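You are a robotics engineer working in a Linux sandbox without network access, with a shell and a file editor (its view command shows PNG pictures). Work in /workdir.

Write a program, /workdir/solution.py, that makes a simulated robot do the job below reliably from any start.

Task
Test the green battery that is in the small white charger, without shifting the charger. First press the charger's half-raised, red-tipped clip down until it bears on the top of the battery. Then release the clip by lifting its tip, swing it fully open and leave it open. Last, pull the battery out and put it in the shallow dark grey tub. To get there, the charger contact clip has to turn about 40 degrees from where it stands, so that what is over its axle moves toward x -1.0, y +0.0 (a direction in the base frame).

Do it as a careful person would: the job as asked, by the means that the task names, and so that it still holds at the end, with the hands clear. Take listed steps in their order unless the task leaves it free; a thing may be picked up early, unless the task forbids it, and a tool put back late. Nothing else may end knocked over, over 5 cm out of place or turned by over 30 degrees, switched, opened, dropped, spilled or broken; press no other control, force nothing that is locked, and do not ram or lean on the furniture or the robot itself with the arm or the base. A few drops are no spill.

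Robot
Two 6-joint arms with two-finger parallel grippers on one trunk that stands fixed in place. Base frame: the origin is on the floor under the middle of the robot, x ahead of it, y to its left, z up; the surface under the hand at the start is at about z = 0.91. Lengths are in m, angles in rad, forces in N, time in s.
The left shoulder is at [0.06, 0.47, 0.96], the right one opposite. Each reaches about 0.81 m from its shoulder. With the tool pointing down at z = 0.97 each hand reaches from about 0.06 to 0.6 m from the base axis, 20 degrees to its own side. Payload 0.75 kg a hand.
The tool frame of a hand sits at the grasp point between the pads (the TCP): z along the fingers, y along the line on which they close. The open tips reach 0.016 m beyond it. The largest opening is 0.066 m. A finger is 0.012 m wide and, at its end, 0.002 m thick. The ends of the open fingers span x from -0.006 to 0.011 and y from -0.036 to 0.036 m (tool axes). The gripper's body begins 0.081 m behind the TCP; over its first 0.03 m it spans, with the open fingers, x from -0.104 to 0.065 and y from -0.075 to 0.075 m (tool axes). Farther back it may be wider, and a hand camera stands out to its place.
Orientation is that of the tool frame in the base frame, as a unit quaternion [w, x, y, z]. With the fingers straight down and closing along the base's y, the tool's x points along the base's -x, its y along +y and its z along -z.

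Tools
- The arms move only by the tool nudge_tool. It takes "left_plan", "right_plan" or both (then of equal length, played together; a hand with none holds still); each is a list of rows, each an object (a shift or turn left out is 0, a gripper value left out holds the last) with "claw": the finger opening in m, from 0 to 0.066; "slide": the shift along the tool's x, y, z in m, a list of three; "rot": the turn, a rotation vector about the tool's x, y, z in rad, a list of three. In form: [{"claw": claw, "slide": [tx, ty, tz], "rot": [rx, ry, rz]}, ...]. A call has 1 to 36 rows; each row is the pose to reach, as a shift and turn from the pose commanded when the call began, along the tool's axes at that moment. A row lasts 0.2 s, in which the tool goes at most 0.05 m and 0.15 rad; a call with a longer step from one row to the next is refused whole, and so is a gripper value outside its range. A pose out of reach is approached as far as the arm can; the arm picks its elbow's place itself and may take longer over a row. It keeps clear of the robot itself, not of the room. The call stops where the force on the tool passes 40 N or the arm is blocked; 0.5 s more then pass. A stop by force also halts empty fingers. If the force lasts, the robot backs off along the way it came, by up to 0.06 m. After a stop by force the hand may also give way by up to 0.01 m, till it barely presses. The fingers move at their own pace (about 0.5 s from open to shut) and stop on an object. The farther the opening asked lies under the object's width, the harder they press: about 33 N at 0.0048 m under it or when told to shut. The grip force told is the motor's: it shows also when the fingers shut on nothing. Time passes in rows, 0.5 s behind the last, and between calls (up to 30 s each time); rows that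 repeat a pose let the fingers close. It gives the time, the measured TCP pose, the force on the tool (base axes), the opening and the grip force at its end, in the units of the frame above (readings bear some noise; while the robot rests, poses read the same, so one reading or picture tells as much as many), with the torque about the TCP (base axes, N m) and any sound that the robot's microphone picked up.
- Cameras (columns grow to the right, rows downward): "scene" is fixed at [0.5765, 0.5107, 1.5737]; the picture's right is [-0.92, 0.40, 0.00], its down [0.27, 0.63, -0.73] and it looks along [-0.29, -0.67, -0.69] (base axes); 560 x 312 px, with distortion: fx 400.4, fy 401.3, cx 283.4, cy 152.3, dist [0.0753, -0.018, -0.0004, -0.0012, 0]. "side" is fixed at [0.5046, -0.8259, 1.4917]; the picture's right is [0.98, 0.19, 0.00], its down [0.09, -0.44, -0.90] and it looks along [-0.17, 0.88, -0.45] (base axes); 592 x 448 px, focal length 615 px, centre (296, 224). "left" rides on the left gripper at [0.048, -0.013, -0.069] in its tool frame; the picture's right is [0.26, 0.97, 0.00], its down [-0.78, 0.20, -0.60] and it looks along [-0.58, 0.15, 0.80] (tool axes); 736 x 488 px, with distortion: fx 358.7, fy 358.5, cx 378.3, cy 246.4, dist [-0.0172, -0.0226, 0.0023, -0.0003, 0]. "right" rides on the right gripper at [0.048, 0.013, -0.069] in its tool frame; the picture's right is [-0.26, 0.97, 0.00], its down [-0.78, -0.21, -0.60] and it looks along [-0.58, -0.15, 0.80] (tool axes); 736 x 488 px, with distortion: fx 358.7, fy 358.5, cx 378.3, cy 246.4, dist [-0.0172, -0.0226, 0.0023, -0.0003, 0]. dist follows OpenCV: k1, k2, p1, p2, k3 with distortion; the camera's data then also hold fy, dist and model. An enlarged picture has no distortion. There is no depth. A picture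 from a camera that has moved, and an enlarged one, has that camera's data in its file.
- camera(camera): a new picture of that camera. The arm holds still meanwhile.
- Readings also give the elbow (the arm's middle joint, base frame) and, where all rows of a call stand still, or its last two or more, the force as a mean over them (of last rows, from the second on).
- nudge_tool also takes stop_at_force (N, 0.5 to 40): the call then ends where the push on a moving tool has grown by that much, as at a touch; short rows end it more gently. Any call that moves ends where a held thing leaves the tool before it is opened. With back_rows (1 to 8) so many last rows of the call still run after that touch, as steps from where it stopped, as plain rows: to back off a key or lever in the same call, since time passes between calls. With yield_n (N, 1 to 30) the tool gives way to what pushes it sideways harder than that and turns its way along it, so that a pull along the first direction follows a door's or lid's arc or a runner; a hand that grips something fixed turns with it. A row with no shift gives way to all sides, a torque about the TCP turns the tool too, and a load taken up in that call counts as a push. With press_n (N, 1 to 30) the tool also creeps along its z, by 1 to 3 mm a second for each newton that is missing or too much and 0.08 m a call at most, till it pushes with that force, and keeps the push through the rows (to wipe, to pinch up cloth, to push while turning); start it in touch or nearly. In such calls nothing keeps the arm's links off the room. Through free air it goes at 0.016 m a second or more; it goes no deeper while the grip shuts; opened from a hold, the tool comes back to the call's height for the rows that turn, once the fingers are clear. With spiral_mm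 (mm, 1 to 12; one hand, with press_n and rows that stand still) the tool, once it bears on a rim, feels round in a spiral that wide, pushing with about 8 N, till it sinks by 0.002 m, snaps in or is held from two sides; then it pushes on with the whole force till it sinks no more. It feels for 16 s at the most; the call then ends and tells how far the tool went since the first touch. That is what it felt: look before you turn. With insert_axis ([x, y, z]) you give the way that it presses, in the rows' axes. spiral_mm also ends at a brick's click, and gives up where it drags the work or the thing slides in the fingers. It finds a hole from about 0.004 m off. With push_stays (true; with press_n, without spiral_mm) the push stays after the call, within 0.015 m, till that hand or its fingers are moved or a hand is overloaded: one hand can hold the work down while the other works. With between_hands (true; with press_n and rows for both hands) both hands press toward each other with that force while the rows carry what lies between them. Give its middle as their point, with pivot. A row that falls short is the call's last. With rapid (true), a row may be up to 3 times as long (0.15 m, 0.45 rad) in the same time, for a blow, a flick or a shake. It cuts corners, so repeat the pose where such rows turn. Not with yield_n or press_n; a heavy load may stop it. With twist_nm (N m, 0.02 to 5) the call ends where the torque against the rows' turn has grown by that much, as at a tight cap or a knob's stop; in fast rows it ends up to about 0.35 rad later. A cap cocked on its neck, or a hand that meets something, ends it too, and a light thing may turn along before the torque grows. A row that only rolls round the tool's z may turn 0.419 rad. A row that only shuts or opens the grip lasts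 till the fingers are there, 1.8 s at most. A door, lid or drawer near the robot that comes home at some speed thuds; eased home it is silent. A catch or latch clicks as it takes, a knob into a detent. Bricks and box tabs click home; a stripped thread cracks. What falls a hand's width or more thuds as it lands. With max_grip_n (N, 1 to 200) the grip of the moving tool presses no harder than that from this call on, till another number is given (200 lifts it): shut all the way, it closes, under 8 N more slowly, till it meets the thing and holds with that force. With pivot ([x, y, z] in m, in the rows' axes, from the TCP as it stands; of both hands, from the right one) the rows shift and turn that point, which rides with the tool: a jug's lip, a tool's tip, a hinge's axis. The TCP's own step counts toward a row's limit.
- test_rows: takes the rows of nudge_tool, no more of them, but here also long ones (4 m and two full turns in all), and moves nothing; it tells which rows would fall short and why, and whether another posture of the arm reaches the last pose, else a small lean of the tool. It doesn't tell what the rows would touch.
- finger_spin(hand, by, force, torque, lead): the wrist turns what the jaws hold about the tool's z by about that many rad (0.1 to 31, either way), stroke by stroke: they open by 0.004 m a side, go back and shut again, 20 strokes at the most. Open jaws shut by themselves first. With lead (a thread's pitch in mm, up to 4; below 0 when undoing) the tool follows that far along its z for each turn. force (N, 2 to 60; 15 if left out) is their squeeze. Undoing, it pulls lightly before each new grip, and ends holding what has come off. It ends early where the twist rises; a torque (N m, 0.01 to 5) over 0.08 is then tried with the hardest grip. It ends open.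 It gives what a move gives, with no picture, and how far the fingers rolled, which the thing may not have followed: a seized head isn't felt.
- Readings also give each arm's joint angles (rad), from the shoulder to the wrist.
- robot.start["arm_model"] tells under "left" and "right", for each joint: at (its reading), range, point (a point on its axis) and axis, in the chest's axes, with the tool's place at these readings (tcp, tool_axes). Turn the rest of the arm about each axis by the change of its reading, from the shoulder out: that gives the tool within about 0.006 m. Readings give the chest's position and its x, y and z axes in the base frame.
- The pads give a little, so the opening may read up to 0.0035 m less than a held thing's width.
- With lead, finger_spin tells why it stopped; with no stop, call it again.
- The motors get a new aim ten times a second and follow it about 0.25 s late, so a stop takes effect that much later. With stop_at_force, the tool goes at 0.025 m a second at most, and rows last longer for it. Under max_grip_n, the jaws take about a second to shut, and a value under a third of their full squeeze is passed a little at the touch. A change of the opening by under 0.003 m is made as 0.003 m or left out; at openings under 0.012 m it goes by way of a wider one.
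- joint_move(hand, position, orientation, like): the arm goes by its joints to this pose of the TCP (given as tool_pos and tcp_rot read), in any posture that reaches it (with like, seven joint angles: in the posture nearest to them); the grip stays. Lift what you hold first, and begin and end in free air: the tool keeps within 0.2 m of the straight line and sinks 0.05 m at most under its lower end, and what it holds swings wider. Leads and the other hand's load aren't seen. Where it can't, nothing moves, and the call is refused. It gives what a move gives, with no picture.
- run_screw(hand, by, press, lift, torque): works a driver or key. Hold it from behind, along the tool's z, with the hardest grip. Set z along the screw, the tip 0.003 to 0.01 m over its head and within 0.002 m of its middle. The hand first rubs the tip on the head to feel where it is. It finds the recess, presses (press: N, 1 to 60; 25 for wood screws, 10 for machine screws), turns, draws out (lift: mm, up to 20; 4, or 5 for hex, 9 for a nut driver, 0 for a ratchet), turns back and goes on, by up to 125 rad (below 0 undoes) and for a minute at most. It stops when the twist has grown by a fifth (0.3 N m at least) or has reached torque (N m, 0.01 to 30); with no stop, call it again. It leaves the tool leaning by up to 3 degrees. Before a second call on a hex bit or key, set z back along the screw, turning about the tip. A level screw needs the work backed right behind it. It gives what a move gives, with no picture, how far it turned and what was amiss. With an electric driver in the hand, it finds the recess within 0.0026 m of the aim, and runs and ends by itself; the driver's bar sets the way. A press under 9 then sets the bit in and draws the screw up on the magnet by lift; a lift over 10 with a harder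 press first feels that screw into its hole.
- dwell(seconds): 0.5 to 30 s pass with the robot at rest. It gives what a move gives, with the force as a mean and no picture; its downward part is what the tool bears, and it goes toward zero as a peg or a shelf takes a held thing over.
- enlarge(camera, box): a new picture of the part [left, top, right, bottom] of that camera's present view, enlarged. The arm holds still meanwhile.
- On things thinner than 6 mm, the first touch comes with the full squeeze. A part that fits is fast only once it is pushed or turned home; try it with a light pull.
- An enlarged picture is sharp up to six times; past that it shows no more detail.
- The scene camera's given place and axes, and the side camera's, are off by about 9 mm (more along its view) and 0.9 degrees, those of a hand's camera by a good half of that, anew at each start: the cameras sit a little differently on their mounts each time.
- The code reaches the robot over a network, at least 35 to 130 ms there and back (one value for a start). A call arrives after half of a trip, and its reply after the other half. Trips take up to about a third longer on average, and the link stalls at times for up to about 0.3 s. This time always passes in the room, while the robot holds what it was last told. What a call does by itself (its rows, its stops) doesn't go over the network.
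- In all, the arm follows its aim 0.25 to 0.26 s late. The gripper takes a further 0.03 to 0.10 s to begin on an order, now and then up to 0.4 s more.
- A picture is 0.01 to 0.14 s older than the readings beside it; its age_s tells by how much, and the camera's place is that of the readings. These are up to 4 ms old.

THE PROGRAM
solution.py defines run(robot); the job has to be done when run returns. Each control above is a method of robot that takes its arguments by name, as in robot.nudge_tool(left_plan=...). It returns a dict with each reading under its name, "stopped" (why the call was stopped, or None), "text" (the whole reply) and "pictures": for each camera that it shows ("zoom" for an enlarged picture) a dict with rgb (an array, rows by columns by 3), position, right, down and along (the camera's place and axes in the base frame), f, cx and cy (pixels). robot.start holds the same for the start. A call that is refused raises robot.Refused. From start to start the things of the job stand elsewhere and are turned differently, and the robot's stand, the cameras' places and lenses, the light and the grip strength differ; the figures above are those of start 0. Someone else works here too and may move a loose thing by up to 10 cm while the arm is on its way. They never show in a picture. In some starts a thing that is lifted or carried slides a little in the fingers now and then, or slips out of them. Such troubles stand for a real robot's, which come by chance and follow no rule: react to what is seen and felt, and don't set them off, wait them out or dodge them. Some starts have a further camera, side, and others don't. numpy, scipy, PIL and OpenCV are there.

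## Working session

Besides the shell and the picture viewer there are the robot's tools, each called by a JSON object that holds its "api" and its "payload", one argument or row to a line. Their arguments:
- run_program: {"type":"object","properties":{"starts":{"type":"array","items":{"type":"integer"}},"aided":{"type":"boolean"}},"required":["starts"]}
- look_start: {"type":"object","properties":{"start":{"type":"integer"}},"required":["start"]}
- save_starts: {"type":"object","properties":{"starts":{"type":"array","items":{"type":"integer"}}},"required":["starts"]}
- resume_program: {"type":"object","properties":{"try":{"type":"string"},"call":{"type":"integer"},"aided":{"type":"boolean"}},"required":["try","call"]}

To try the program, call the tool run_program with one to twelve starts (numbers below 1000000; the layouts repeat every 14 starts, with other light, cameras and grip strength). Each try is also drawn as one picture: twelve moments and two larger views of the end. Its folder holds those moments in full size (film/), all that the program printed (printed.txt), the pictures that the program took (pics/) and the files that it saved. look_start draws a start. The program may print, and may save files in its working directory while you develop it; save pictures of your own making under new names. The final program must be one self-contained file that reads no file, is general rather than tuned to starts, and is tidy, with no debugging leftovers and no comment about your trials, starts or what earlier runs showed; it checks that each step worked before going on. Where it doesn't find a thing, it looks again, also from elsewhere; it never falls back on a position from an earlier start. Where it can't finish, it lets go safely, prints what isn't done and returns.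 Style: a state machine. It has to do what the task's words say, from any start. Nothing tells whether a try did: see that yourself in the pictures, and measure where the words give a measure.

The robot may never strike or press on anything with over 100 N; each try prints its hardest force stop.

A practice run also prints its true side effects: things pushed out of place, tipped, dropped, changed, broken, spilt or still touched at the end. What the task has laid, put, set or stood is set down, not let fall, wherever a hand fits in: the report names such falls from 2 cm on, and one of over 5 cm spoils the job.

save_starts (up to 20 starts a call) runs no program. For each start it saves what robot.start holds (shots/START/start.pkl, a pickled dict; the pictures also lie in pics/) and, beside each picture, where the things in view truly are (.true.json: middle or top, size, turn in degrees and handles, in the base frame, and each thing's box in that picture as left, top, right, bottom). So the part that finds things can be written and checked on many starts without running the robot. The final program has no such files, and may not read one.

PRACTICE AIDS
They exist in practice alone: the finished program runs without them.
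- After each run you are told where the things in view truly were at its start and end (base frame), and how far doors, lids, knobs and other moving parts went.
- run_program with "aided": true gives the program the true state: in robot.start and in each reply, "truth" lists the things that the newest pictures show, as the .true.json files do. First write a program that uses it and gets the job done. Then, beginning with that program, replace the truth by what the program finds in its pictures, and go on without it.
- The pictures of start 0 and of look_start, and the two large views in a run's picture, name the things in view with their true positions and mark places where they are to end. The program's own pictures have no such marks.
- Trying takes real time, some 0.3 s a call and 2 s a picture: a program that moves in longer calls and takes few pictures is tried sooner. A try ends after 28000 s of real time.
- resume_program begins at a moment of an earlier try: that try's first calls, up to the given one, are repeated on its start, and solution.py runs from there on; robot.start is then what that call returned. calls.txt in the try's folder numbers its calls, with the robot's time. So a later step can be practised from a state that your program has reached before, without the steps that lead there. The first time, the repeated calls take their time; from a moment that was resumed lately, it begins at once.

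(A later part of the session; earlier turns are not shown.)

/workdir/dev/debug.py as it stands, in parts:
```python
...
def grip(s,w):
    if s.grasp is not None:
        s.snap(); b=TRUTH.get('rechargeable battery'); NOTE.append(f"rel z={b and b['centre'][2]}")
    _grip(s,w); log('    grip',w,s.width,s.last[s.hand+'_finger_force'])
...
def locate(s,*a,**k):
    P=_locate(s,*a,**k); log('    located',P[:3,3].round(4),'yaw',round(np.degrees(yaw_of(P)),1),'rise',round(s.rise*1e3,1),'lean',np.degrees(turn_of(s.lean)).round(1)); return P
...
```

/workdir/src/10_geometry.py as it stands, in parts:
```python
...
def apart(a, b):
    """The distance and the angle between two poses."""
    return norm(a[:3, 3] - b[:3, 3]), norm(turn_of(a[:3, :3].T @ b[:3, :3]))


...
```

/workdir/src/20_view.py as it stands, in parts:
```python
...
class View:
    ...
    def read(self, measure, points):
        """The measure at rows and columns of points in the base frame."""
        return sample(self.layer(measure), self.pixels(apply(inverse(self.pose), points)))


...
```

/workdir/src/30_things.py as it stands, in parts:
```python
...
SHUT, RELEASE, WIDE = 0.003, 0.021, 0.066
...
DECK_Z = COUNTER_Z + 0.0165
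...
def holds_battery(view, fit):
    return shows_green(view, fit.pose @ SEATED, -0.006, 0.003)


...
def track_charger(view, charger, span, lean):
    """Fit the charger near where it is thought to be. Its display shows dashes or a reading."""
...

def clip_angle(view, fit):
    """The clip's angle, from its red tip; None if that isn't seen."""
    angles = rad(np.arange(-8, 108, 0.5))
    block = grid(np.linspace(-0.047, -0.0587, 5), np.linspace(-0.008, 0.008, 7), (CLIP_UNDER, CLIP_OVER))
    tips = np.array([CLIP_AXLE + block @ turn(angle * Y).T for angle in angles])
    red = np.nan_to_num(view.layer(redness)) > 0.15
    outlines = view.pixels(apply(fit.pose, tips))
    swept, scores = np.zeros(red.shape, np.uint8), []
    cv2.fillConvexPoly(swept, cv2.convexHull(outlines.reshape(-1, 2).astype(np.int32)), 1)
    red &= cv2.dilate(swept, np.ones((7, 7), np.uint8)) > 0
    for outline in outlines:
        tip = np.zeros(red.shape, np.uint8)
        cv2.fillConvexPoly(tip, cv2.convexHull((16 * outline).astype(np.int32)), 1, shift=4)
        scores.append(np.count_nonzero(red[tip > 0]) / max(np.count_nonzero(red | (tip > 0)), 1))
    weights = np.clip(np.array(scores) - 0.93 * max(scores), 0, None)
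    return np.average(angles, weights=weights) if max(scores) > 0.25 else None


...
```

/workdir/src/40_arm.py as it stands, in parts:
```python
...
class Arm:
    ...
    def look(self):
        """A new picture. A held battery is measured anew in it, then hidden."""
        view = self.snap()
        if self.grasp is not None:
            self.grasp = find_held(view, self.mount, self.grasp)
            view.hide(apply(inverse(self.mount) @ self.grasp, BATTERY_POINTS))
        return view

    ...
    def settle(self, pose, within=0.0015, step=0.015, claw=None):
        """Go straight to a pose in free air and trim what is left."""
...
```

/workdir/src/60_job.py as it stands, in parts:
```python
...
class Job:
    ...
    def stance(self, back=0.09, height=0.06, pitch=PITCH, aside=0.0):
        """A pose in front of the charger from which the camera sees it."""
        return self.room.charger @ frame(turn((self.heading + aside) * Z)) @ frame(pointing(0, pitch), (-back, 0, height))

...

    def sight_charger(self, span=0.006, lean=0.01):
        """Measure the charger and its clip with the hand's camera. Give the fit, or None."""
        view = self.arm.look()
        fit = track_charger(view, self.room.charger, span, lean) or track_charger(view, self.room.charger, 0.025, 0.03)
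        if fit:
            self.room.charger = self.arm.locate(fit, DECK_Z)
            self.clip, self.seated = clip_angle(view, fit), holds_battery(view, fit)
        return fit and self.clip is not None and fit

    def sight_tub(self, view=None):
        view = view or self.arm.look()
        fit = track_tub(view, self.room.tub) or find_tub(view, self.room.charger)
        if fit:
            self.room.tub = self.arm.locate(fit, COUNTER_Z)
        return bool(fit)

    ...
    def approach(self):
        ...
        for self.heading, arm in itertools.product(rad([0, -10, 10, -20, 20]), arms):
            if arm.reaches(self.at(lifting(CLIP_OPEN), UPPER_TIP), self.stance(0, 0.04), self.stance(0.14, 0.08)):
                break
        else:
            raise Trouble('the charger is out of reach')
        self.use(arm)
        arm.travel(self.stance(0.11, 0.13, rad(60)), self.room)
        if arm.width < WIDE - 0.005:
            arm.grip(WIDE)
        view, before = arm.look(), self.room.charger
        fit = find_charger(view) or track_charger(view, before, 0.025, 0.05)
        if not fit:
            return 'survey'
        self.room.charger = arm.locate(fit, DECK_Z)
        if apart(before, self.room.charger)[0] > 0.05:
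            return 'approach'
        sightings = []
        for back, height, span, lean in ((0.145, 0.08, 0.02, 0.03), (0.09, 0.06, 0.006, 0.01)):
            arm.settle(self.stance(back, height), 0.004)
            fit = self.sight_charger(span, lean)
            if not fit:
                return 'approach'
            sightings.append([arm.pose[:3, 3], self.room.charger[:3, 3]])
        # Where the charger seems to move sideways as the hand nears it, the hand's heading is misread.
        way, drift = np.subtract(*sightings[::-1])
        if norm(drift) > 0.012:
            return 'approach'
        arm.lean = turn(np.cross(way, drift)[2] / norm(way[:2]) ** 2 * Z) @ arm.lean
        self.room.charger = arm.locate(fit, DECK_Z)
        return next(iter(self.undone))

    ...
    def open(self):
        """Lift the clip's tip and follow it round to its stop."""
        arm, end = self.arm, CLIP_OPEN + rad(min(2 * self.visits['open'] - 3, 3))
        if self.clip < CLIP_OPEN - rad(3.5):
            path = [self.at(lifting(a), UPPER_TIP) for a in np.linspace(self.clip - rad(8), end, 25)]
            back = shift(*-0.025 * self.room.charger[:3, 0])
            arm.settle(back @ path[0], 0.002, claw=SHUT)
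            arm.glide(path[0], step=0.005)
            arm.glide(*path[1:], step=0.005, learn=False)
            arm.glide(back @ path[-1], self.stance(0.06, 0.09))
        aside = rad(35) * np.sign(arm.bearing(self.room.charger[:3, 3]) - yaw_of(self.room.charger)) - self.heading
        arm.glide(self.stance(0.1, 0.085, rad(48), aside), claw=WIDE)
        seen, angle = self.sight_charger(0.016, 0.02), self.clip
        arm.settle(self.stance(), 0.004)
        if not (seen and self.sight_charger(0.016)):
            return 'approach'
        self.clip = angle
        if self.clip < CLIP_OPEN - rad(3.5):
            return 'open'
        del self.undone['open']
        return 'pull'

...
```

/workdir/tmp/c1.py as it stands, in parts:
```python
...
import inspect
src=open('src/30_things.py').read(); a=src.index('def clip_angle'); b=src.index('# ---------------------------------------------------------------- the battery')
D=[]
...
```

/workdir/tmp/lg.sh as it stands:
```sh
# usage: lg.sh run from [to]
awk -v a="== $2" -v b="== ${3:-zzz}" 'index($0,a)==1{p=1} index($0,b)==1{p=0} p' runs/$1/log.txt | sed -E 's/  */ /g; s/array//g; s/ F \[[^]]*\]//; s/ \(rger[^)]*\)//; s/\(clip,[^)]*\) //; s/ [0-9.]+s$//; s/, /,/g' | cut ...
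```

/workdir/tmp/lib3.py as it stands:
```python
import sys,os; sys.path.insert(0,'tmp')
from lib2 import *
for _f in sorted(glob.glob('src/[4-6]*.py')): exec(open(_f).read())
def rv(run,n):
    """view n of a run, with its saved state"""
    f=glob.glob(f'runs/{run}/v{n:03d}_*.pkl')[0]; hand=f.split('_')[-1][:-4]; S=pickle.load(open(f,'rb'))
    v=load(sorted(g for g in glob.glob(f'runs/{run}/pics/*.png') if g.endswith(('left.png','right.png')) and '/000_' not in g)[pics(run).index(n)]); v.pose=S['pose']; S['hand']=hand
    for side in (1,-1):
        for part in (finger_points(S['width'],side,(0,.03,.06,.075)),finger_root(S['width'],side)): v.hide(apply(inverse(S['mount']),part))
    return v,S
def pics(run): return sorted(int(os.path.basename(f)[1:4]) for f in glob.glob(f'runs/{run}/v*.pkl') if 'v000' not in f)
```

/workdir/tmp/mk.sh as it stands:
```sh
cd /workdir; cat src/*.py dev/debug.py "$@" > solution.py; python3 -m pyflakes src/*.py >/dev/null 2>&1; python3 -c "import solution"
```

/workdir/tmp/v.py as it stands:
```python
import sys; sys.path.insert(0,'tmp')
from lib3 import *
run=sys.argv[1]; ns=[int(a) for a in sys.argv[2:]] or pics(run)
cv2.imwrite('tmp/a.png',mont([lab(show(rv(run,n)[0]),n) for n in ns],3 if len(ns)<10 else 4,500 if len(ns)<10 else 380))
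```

{"api": "run_program", "payload": {
  "starts": [209,373,346,374,357,350],
  "aided": true
}}

```text
start 209: the program ran to its end; ended at 100 s after 63 calls; force stops 0; side effects: none; picture: runs/022_start209/film.png
truly, at the start (base frame, m): charger contact clip middle [0.583, 0.16, 1.008], turned to 45.0 degrees (shut -4.0, open 100.0); rechargeable battery middle [0.588, 0.16, 0.955], turned 90.0 degrees; battery tub top [0.506, 0.048, 0.914], turned -20.0 degrees; teal hand towel middle [0.529, -0.369, 0.913], its own corners [[0.684, -0.517, 0.913], [0.686, -0.235, 0.914], [0.383, -0.227, 0.913], [0.38, -0.509, 0.915]], 100% lying open; battery tub middle [0.506, 0.048, 0.92], turned -20.0 degrees; battery charger middle [0.575, 0.16, 0.949], turned -90.0 degrees; white hand towel middle [0.529, -0.699, 0.913], its own corners [[0.684, -0.847, 0.913], [0.686, -0.565, 0.913], [0.383, -0.557, 0.913], [0.38, -0.839, 0.915]], 100% lying open; empty can middle [0.47, 0.55, 0.967], turned 56.0 degrees
truly, at the end (base frame, m): charger contact clip middle [0.614, 0.16, 1.018], turned to 100.0 degrees (shut -4.0, open 100.0); rechargeable battery middle [0.587, 0.16, 0.955], turned 90.0 degrees; battery tub top [0.506, 0.048, 0.914], turned -20.0 degrees; empty can middle [0.47, 0.55, 0.967], turned 56.0 degrees; teal hand towel middle [0.529, -0.369, 0.913], its own corners [[0.684, -0.517, 0.913], [0.686, -0.235, 0.914], [0.383, -0.227, 0.913], [0.38, -0.509, 0.915]], 100% lying open; empty can middle [0.47, 0.64, 0.967], turned -101.0 degrees; white hand towel middle [0.529, -0.699, 0.913], its own corners [[0.684, -0.847, 0.913], [0.686, -0.565, 0.913], [0.383, -0.557, 0.913], [0.38, -0.839, 0.915]], 100% lying open; battery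 charger middle [0.575, 0.16, 0.949], turned -90.0 degrees
truly, parts that move: charger contact clip turns from -4 (shut) to 100 (open) degrees: 45 at the start, 0.3 to 100 on the way, 100 at the end; dehumidifier power button slides from 0 (shut) to 3 (open) mm: -0 at the start, -0 to -0 on the way, -0 at the end; battery charger socket switch turns from -9 (shut) to 9 (open) degrees: 9 at the start, 9 to 9 on the way, 9 at the end
Stopped: the step "approach" keeps failing. Not done: opening the clip, pulling the battery out, putting the battery in the tub.
survey approach press open open approach approach approach approach approach approach approach withdraw

start 373: the program ran to its end; ended at 157 s after 92 calls; force stops 0; side effects: none; picture: runs/022_start373/film.png
truly, at the start (base frame, m): charger contact clip middle [0.533, 0.11, 1.008], turned to 45.0 degrees (shut -4.0, open 100.0); rechargeable battery middle [0.538, 0.11, 0.955], turned 90.0 degrees; battery tub top [0.512, -0.154, 0.914], turned -105.0 degrees; empty can middle [0.42, 0.68, 0.967], turned -143.0 degrees; empty can middle [0.42, 0.59, 0.967], turned -101.0 degrees; empty can middle [0.42, 0.5, 0.967], turned 56.0 degrees; battery tub middle [0.512, -0.154, 0.92], turned -105.0 degrees; battery charger middle [0.525, 0.11, 0.949], turned -90.0 degrees
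truly, at the end (base frame, m): charger contact clip middle [0.564, 0.11, 1.018], turned to 99.5 degrees (shut -4.0, open 100.0); rechargeable battery middle [0.513, -0.153, 0.921], turned 164.0 degrees; battery tub top [0.512, -0.154, 0.914], turned -105.0 degrees; empty can middle [0.42, 0.5, 0.967], turned 56.0 degrees; teal hand towel middle [0.479, -0.419, 0.913], its own corners [[0.634, -0.567, 0.913], [0.636, -0.285, 0.914], [0.333, -0.277, 0.913], [0.33, -0.559, 0.915]], 100% lying open; empty can middle [0.42, 0.59, 0.967], turned -101.0 degrees; battery tub middle [0.512, -0.154, 0.92], turned -105.0 degrees; empty can middle [0.42, 0.68, 0.967], turned -143.0 degrees; battery charger middle [0.525, 0.11, 0.949], turned -90.0 degrees
truly, parts that move: charger contact clip turns from -4 (shut) to 100 (open) degrees: 45 at the start, -0.1 to 99.5 on the way, 99.5 at the end; dehumidifier power button slides from 0 (shut) to 3 (open) mm: -0 at the start, -0 to -0 on the way, -0 at the end; battery charger socket switch turns from -9 (shut) to 9 (open) degrees: 9 at the start, 9 to 9 on the way, 9 at the end
survey approach press open pull carry relay rel z=0.921 pick carry rel z=0.921 check withdraw

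start 346: the program ran to its end; ended at 89 s after 54 calls; force stops 0; side effects: none; picture: runs/022_start346/film.png
truly, at the start (base frame, m): charger contact clip middle [0.533, 0.16, 1.008], turned to 45.0 degrees (shut -4.0, open 100.0); rechargeable battery middle [0.538, 0.16, 0.955], turned 90.0 degrees; battery tub top [0.356, 0.077, 0.914], turned 129.0 degrees; empty can middle [0.42, 0.55, 0.967], turned 56.0 degrees; teal hand towel middle [0.479, -0.369, 0.913], its own corners [[0.634, -0.517, 0.913], [0.636, -0.235, 0.914], [0.333, -0.227, 0.913], [0.33, -0.509, 0.915]], 100% lying open; empty can middle [0.42, 0.64, 0.967], turned -101.0 degrees; battery charger middle [0.525, 0.16, 0.949], turned -90.0 degrees; battery tub middle [0.356, 0.077, 0.92], turned 129.0 degrees; dehumidifier power button middle [0.71, 0.41, 1.292], slid to -0.0 (shut 0.0, open 0.003); white hand towel middle [0.479, -0.699, 0.913], its own corners [[0.634, -0.847, 0.913], [0.636, -0.565, 0.913], [0.333, -0.557, 0.913], [0.33, -0.839, 0.915]], 100% lying open; dehumidifier tank middle [0.689, 0.46, 0.98], turned 0.0 degrees; dehumidifier middle [0.735, 0.46, 1.1], turned -90.0 degrees; empty can middle [0.42, 0.73, 0.967], turned -143.0 degrees
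truly, at the end (base frame, m): charger contact clip middle [0.564, 0.159, 1.018], turned to 98.5 degrees (shut -4.0, open 100.0); rechargeable battery middle [0.353, 0.074, 0.921], turned -154.0 degrees; battery tub top [0.354, 0.076, 0.914], turned 129.0 degrees; empty can middle [0.42, 0.55, 0.967], turned 56.0 degrees; teal hand towel middle [0.479, -0.369, 0.913], its own corners [[0.634, -0.517, 0.913], [0.636, -0.235, 0.914], [0.333, -0.227, 0.913], [0.33, -0.509, 0.915]], 100% lying open; white hand towel middle [0.479, -0.699, 0.913], its own corners [[0.634, -0.847, 0.913], [0.636, -0.565, 0.913], [0.333, -0.557, 0.913], [0.33, -0.839, 0.915]], 100% lying open; battery tub middle [0.354, 0.076, 0.92], turned 129.0 degrees; empty can middle [0.42, 0.64, 0.967], turned -101.0 degrees; battery charger middle [0.525, 0.159, 0.949], turned -90.0 degrees
truly, parts that move: charger contact clip turns from -4 (shut) to 100 (open) degrees: 45 at the start, 0.3 to 98.5 on the way, 98.5 at the end; dehumidifier power button slides from 0 (shut) to 3 (open) mm: -0 at the start, -0 to -0 on the way, -0 at the end; battery charger socket switch turns from -9 (shut) to 9 (open) degrees: 9 at the start, 9 to 9 on the way, 9 at the end
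survey approach press open pull carry rel z=0.923 check withdraw

start 374: the program ran to its end; ended at 94 s after 56 calls; force stops 0; side effects: none; picture: runs/022_start374/film.png
truly, at the start (base frame, m): charger contact clip middle [0.533, 0.16, 1.008], turned to 45.0 degrees (shut -4.0, open 100.0); rechargeable battery middle [0.538, 0.16, 0.955], turned 90.0 degrees; battery tub top [0.356, 0.077, 0.914], turned 129.0 degrees; battery tub middle [0.356, 0.077, 0.92], turned 129.0 degrees; teal hand towel middle [0.479, -0.369, 0.913], its own corners [[0.634, -0.517, 0.913], [0.636, -0.235, 0.914], [0.333, -0.227, 0.913], [0.33, -0.509, 0.915]], 100% lying open; empty can middle [0.42, 0.55, 0.967], turned 56.0 degrees; battery charger middle [0.525, 0.16, 0.949], turned -90.0 degrees; white hand towel middle [0.479, -0.699, 0.913], its own corners [[0.634, -0.847, 0.913], [0.636, -0.565, 0.913], [0.333, -0.557, 0.913], [0.33, -0.839, 0.915]], 100% lying open; empty can middle [0.42, 0.64, 0.967], turned -101.0 degrees
truly, at the end (base frame, m): charger contact clip middle [0.564, 0.16, 1.018], turned to 100.0 degrees (shut -4.0, open 100.0); rechargeable battery middle [0.357, 0.077, 0.921], turned -153.0 degrees; battery tub top [0.356, 0.078, 0.914], turned 129.0 degrees; empty can middle [0.42, 0.55, 0.967], turned 56.0 degrees; teal hand towel middle [0.479, -0.369, 0.913], its own corners [[0.634, -0.517, 0.913], [0.636, -0.235, 0.914], [0.333, -0.227, 0.913], [0.33, -0.509, 0.915]], 100% lying open; battery tub middle [0.356, 0.078, 0.92], turned 129.0 degrees; empty can middle [0.42, 0.64, 0.967], turned -101.0 degrees; white hand towel middle [0.479, -0.699, 0.913], its own corners [[0.634, -0.847, 0.913], [0.636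, -0.565, 0.913], [0.333, -0.557, 0.913], [0.33, -0.839, 0.915]], 100% lying open; battery charger middle [0.525, 0.16, 0.949], turned -90.0 degrees
truly, parts that move: charger contact clip turns from -4 (shut) to 100 (open) degrees: 45 at the start, 0.2 to 100 on the way, 100 at the end; dehumidifier power button slides from 0 (shut) to 3 (open) mm: -0 at the start, -0 to -0 on the way, -0 at the end; battery charger socket switch turns from -9 (shut) to 9 (open) degrees: 9 at the start, 9 to 9 on the way, 9 at the end
survey approach press open pull carry rel z=0.924 check withdraw

start 357: the program ran to its end; ended at 85 s after 50 calls; force stops 0; side effects: none; picture: runs/022_start357/film.png
truly, at the start (base frame, m): charger contact clip middle [0.533, -0.09, 1.008], turned to 45.0 degrees (shut -4.0, open 100.0); rechargeable battery middle [0.538, -0.09, 0.955], turned 90.0 degrees; battery tub top [0.365, -0.224, 0.914], turned 118.0 degrees; empty can middle [0.42, 0.48, 0.967], turned -143.0 degrees; empty can middle [0.42, 0.39, 0.967], turned -101.0 degrees; battery tub middle [0.365, -0.224, 0.92], turned 118.0 degrees; empty can middle [0.42, 0.3, 0.967], turned 56.0 degrees; battery charger middle [0.525, -0.09, 0.949], turned -90.0 degrees; can crusher lever middle [0.653, 0.7, 1.195], turned to 80.0 degrees (shut 0.0, open 80.0)
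truly, at the end (base frame, m): charger contact clip middle [0.565, -0.089, 1.018], turned to 100.0 degrees (shut -4.0, open 100.0); rechargeable battery middle [0.361, -0.225, 0.921], turned 29.0 degrees; battery tub top [0.362, -0.225, 0.914], turned 118.0 degrees; empty can middle [0.42, 0.48, 0.967], turned -143.0 degrees; empty can middle [0.42, 0.39, 0.967], turned -101.0 degrees; battery tub middle [0.362, -0.225, 0.92], turned 118.0 degrees; empty can middle [0.42, 0.3, 0.967], turned 56.0 degrees; teal hand towel middle [0.479, -0.619, 0.913], its own corners [[0.634, -0.767, 0.913], [0.636, -0.485, 0.914], [0.333, -0.477, 0.913], [0.33, -0.759, 0.915]], 100% lying open; can crusher lever middle [0.653, 0.7, 1.195], turned to 80.0 degrees (shut 0.0, open 80.0); battery charger middle [0.525, -0.089, 0.949], turned -90.0 degrees
truly, parts that move: charger contact clip turns from -4 (shut) to 100 (open) degrees: 45 at the start, 0.2 to 100 on the way, 100 at the end; can crusher lever turns from 0 (shut) to 80 (open) degrees: 80 at the start, 80 to 80 on the way, 80 at the end; dehumidifier power button slides from 0 (shut) to 3 (open) mm: -0 at the start, -0 to -0 on the way, -0 at the end; battery charger socket switch turns from -9 (shut) to 9 (open) degrees: 9 at the start, 9 to 9 on the way, 9 at the end
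survey approach press open pull carry rel z=0.924 check withdraw

start 350: the program ran to its end; ended at 164 s after 94 calls; force stops 0; side effects: none; picture: runs/022_start350/film.png
truly, at the start (base frame, m): charger contact clip middle [0.533, 0.16, 1.008], turned to 45.0 degrees (shut -4.0, open 100.0); rechargeable battery middle [0.538, 0.16, 0.955], turned 90.0 degrees; battery tub top [0.506, -0.104, 0.914], turned -14.0 degrees; battery tub middle [0.506, -0.104, 0.92], turned -14.0 degrees; battery charger middle [0.525, 0.16, 0.949], turned -90.0 degrees; empty can middle [0.42, 0.55, 0.967], turned 56.0 degrees; empty can middle [0.42, 0.64, 0.967], turned -101.0 degrees; teal hand towel middle [0.479, -0.369, 0.913], its own corners [[0.634, -0.517, 0.913], [0.636, -0.235, 0.914], [0.333, -0.227, 0.913], [0.33, -0.509, 0.915]], 100% lying open; dehumidifier power button middle [0.71, 0.41, 1.292], slid to -0.0 (shut 0.0, open 0.003)
truly, at the end (base frame, m): charger contact clip middle [0.564, 0.159, 1.018], turned to 99.9 degrees (shut -4.0, open 100.0); rechargeable battery middle [0.509, -0.101, 0.921], turned 77.0 degrees; battery tub top [0.506, -0.104, 0.914], turned -14.0 degrees; empty can middle [0.42, 0.55, 0.967], turned 56.0 degrees; teal hand towel middle [0.479, -0.369, 0.913], its own corners [[0.634, -0.517, 0.913], [0.636, -0.235, 0.914], [0.333, -0.227, 0.913], [0.33, -0.509, 0.915]], 100% lying open; empty can middle [0.42, 0.64, 0.967], turned -101.0 degrees; battery charger middle [0.525, 0.159, 0.949], turned -90.0 degrees; battery tub middle [0.506, -0.104, 0.92], turned -14.0 degrees
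truly, parts that move: charger contact clip turns from -4 (shut) to 100 (open) degrees: 45 at the start, 0.2 to 99.9 on the way, 99.9 at the end; dehumidifier power button slides from 0 (shut) to 3 (open) mm: -0 at the start, -0 to -0 on the way, -0 at the end; battery charger socket switch turns from -9 (shut) to 9 (open) degrees: 9 at the start, 9 to 9 on the way, 9 at the end; hand vacuum power button slides from 0 (shut) to 2 (open) mm: -0 at the start, -0 to -0 on the way, -0 at the end
survey approach press open pull carry relay rel z=0.921 pick carry rel z=0.922 check withdraw
```

```bash
cd /workdir; sh tmp/lg.sh 022_start209 approach | grep -v "^ l t\|shows_green" | sed -E 's/ \(tery.*//' | cut -c1-100 | head -62 | paste - - | column -t -s$'\t'; python3 tmp/v.py 022_start209 $(ls runs/022_start209/v*.pkl | sed -E 's/.*v0*([0-9]+)_.*/\1/' | sed -n 3,11p)
```

```text
bash: column: command not found
```

View /workdir/tmp/a.png

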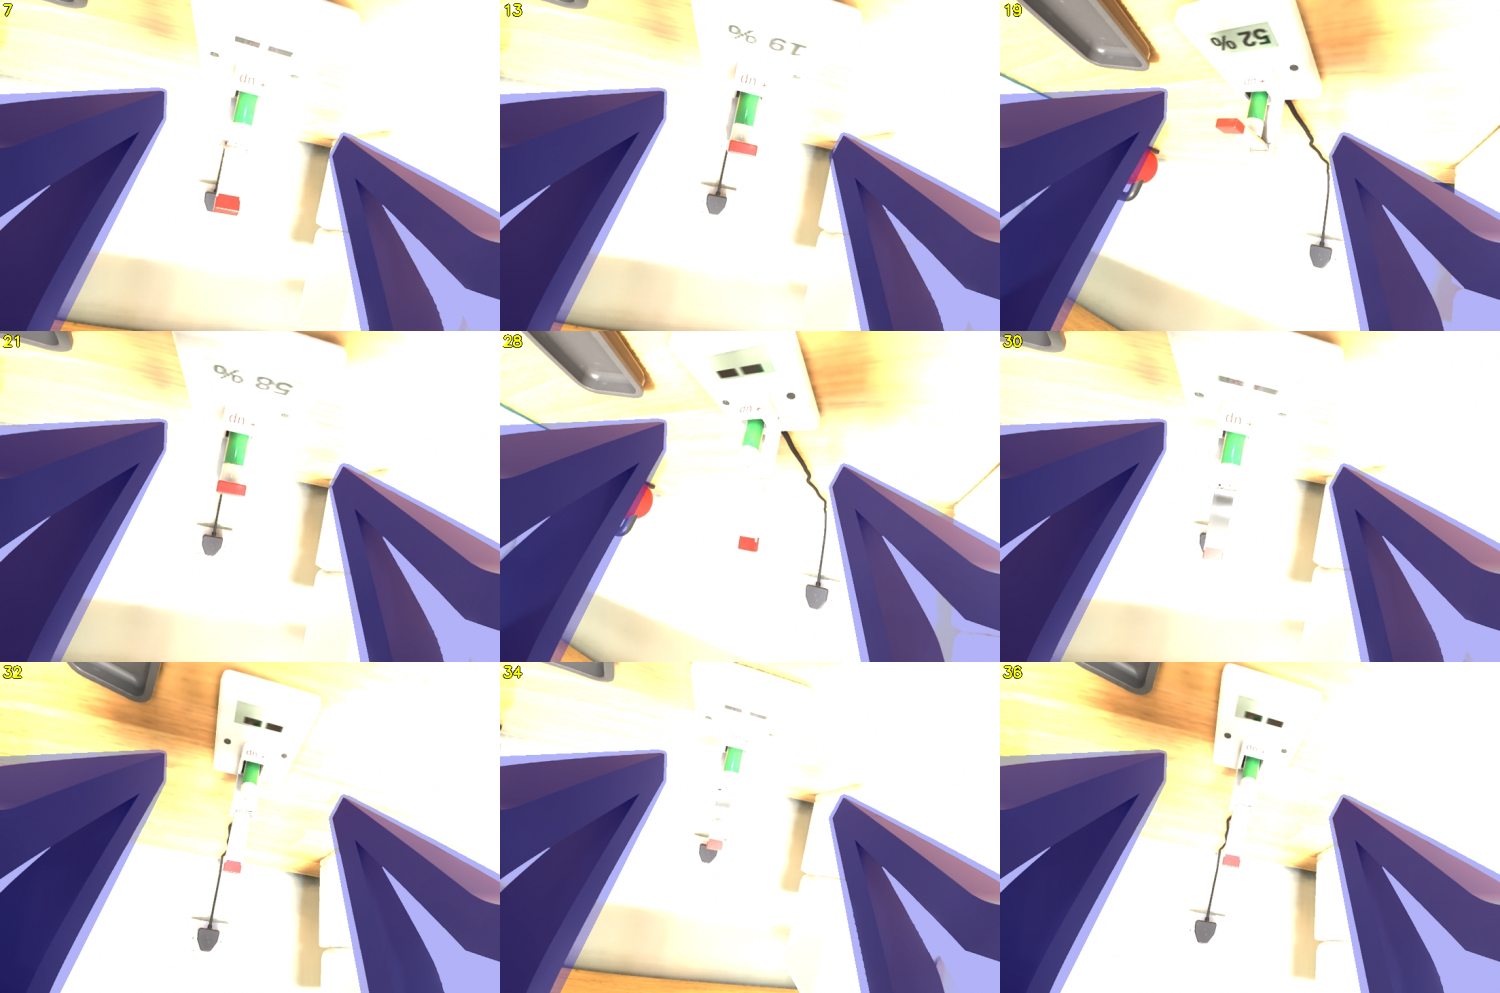

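```bash
cd /workdir; sh tmp/lg.sh 022_start209 approach | grep -v "^ l t\|shows_green\|grip" | sed -E 's/ \(tery.*//' | cut -c1-90 | head -50 | tr -d '\n' | sed 's/ pic/\npic/g; s/==/\n==/g'; echo; grep -h track_charger runs/02[12]_start3*/log.txt | awk '{print $2,$3}' | sort | head -5
```

```text
== approach left 0.0
pic 3 left find_charger (0.86,0.86) located [0.5897 0.1598 0.9265] yaw 0.6 rise -3.2 lean [-0.6 1.3 0. ]
pic 5 left track_charger (0.66,0.83) located [0.5831 0.1509 0.9265] yaw -0.6 rise -7.1 lean [0.2 1.3 0. ] clip_angle 42.3
pic 7 left track_charger (0.6,0.98) located [0.585 0.1509 0.9265] yaw -1.0 rise -6.7 lean [-0.1 0.6 0. ] clip_angle 41.5 located [0.585 0.1512 0.9265] yaw -0.8 rise -6.7 lean [-0.1 0.6 0.2]
== press left 10.3
pic 13 left track_charger (0.46,0.82) located [0.5776 0.1514 0.9265] yaw -0.2 rise -7.8 lean [0.2 0.7 0.2] clip_angle -2.5
== open left 22.0
pic 19 left track_charger (0.86,0.73) located [0.586 0.1575 0.9265] yaw -0.2 rise -3.9 lean [-0.9 -1.2 0.2] clip_angle -1.5
pic 21 left track_charger (0.44,0.96) located [0.5872 0.152 0.9265] yaw -0.1 rise -10.4 lean [ 0.3 -2. 0.2] clip_angle -3.2
== open left 39.4
pic 28 left track_charger (0.9,0.81) located [0.587 0.1567 0.9265] yaw 0.4 rise -2.7 lean [-1.5 -0.7 0.2] clip_angle 99.8
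pic 30 left track_charger (0.57,0.95) located [0.5849 0.1517 0.9265] yaw 0.2 rise -7.2 lean [-0.2 0.4 0.2] clip_angle None
== approach left 58.2
pic 32 left find_charger (0.76,0.88) located [0.59 0.1608 0.9265] yaw 1.0 rise -3.5 lean [-0.4 1.2 0.3]
pic 34 left track_charger (0.64,0.82) located [0.583 0.1511 0.9265] yaw 1.0 rise -7.6 lean [-0.3 1.2 0.3] clip_angle None
== approach left 62.9
pic 36 left find_charger (0.71,0.89) located [0.5903 0.1613 0.9265] yaw 0.8 rise -3.7 lean [0. 1.2 0.3]
pic 38 left track_charger (0.64,0.83)
(0.72, 0.78)
(0.74, 0.69)
(0.92, 0.83)
(0.97, 0.76)
(0.99, 0.83)
```

```bash
cd /workdir; python3 - <<'E'
def sub(p,a,b):
    s=open(p).read(); assert s.count(a)==1,(p,a); open(p,'w').write(s.replace(a,b))
p='src/60_job.py'
s=open(p).read(); a=s.index('    def sight_charger'); b=s.index('    def sight_tub')
s=s[:a]+'''    def sight_clip(self, span, lean):
        """Note the clip's angle, if its tip shows, and whether the battery is in. Give the charger's fit, or None."""
        view = self.arm.look()
        fit = track_charger(view, self.room.charger, span, lean) or track_charger(view, self.room.charger, 0.025, 0.03)
        if fit:
            self.clip, self.seated = clip_angle(view, fit, self.clip), holds_battery(view, fit)
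        return fit

    def sight_charger(self, span=0.006, lean=0.01):
        """Like sight_clip, and measure the charger's place where enough of it shows."""
        fit = self.sight_clip(span, lean)
        if fit and fit.in_view > 0.5:
            self.room.charger = self.arm.locate(fit, DECK_Z)
        return fit

'''+s[b:]
open(p,'w').write(s)
sub(p,'''        self.room.charger = arm.locate(fit, DECK_Z)
        if apart(before''','''        self.room.charger, self.clip = arm.locate(fit, DECK_Z), clip_angle(view, fit)
        if apart(before''')
sub(p,"        if norm(drift) > 0.012:\n","        if norm(drift) > 0.012 or self.clip is None:\n")
sub(p,'''        arm.grip(WIDE)
        if not self.sight_charger():
            return 'approach'
''','''        arm.grip(WIDE)
        self.clip = None
        if not self.sight_charger() or self.clip is None:
            return 'approach'
''')
sub(p,'''        seen, angle = self.sight_charger(0.016, 0.02), self.clip
        arm.settle(self.stance(), 0.004)
        if not (seen and self.sight_charger(0.016)):
            return 'approach'
        self.clip = angle
''','''        self.clip = None
        self.sight_clip(0.016, 0.02)
        from_aside = self.clip
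        arm.settle(self.stance(), 0.004)
        if not self.sight_charger(0.016) or self.clip is None:
            return 'approach'
        if from_aside is not None:
            self.clip = from_aside
''')
p='src/30_things.py'
sub(p,'''def clip_angle(view, fit):
    """The clip's angle, from its red tip; None if that isn't seen."""''','''def clip_angle(view, fit, default=None):
    """The clip's angle, from its red tip; the default if that isn't seen."""''')
sub(p,"if max(scores) > 0.25 else None","if max(scores) > 0.25 else default")
E
sh tmp/mk.sh; python3 -c "import solution"
```

```text
(no output)
```

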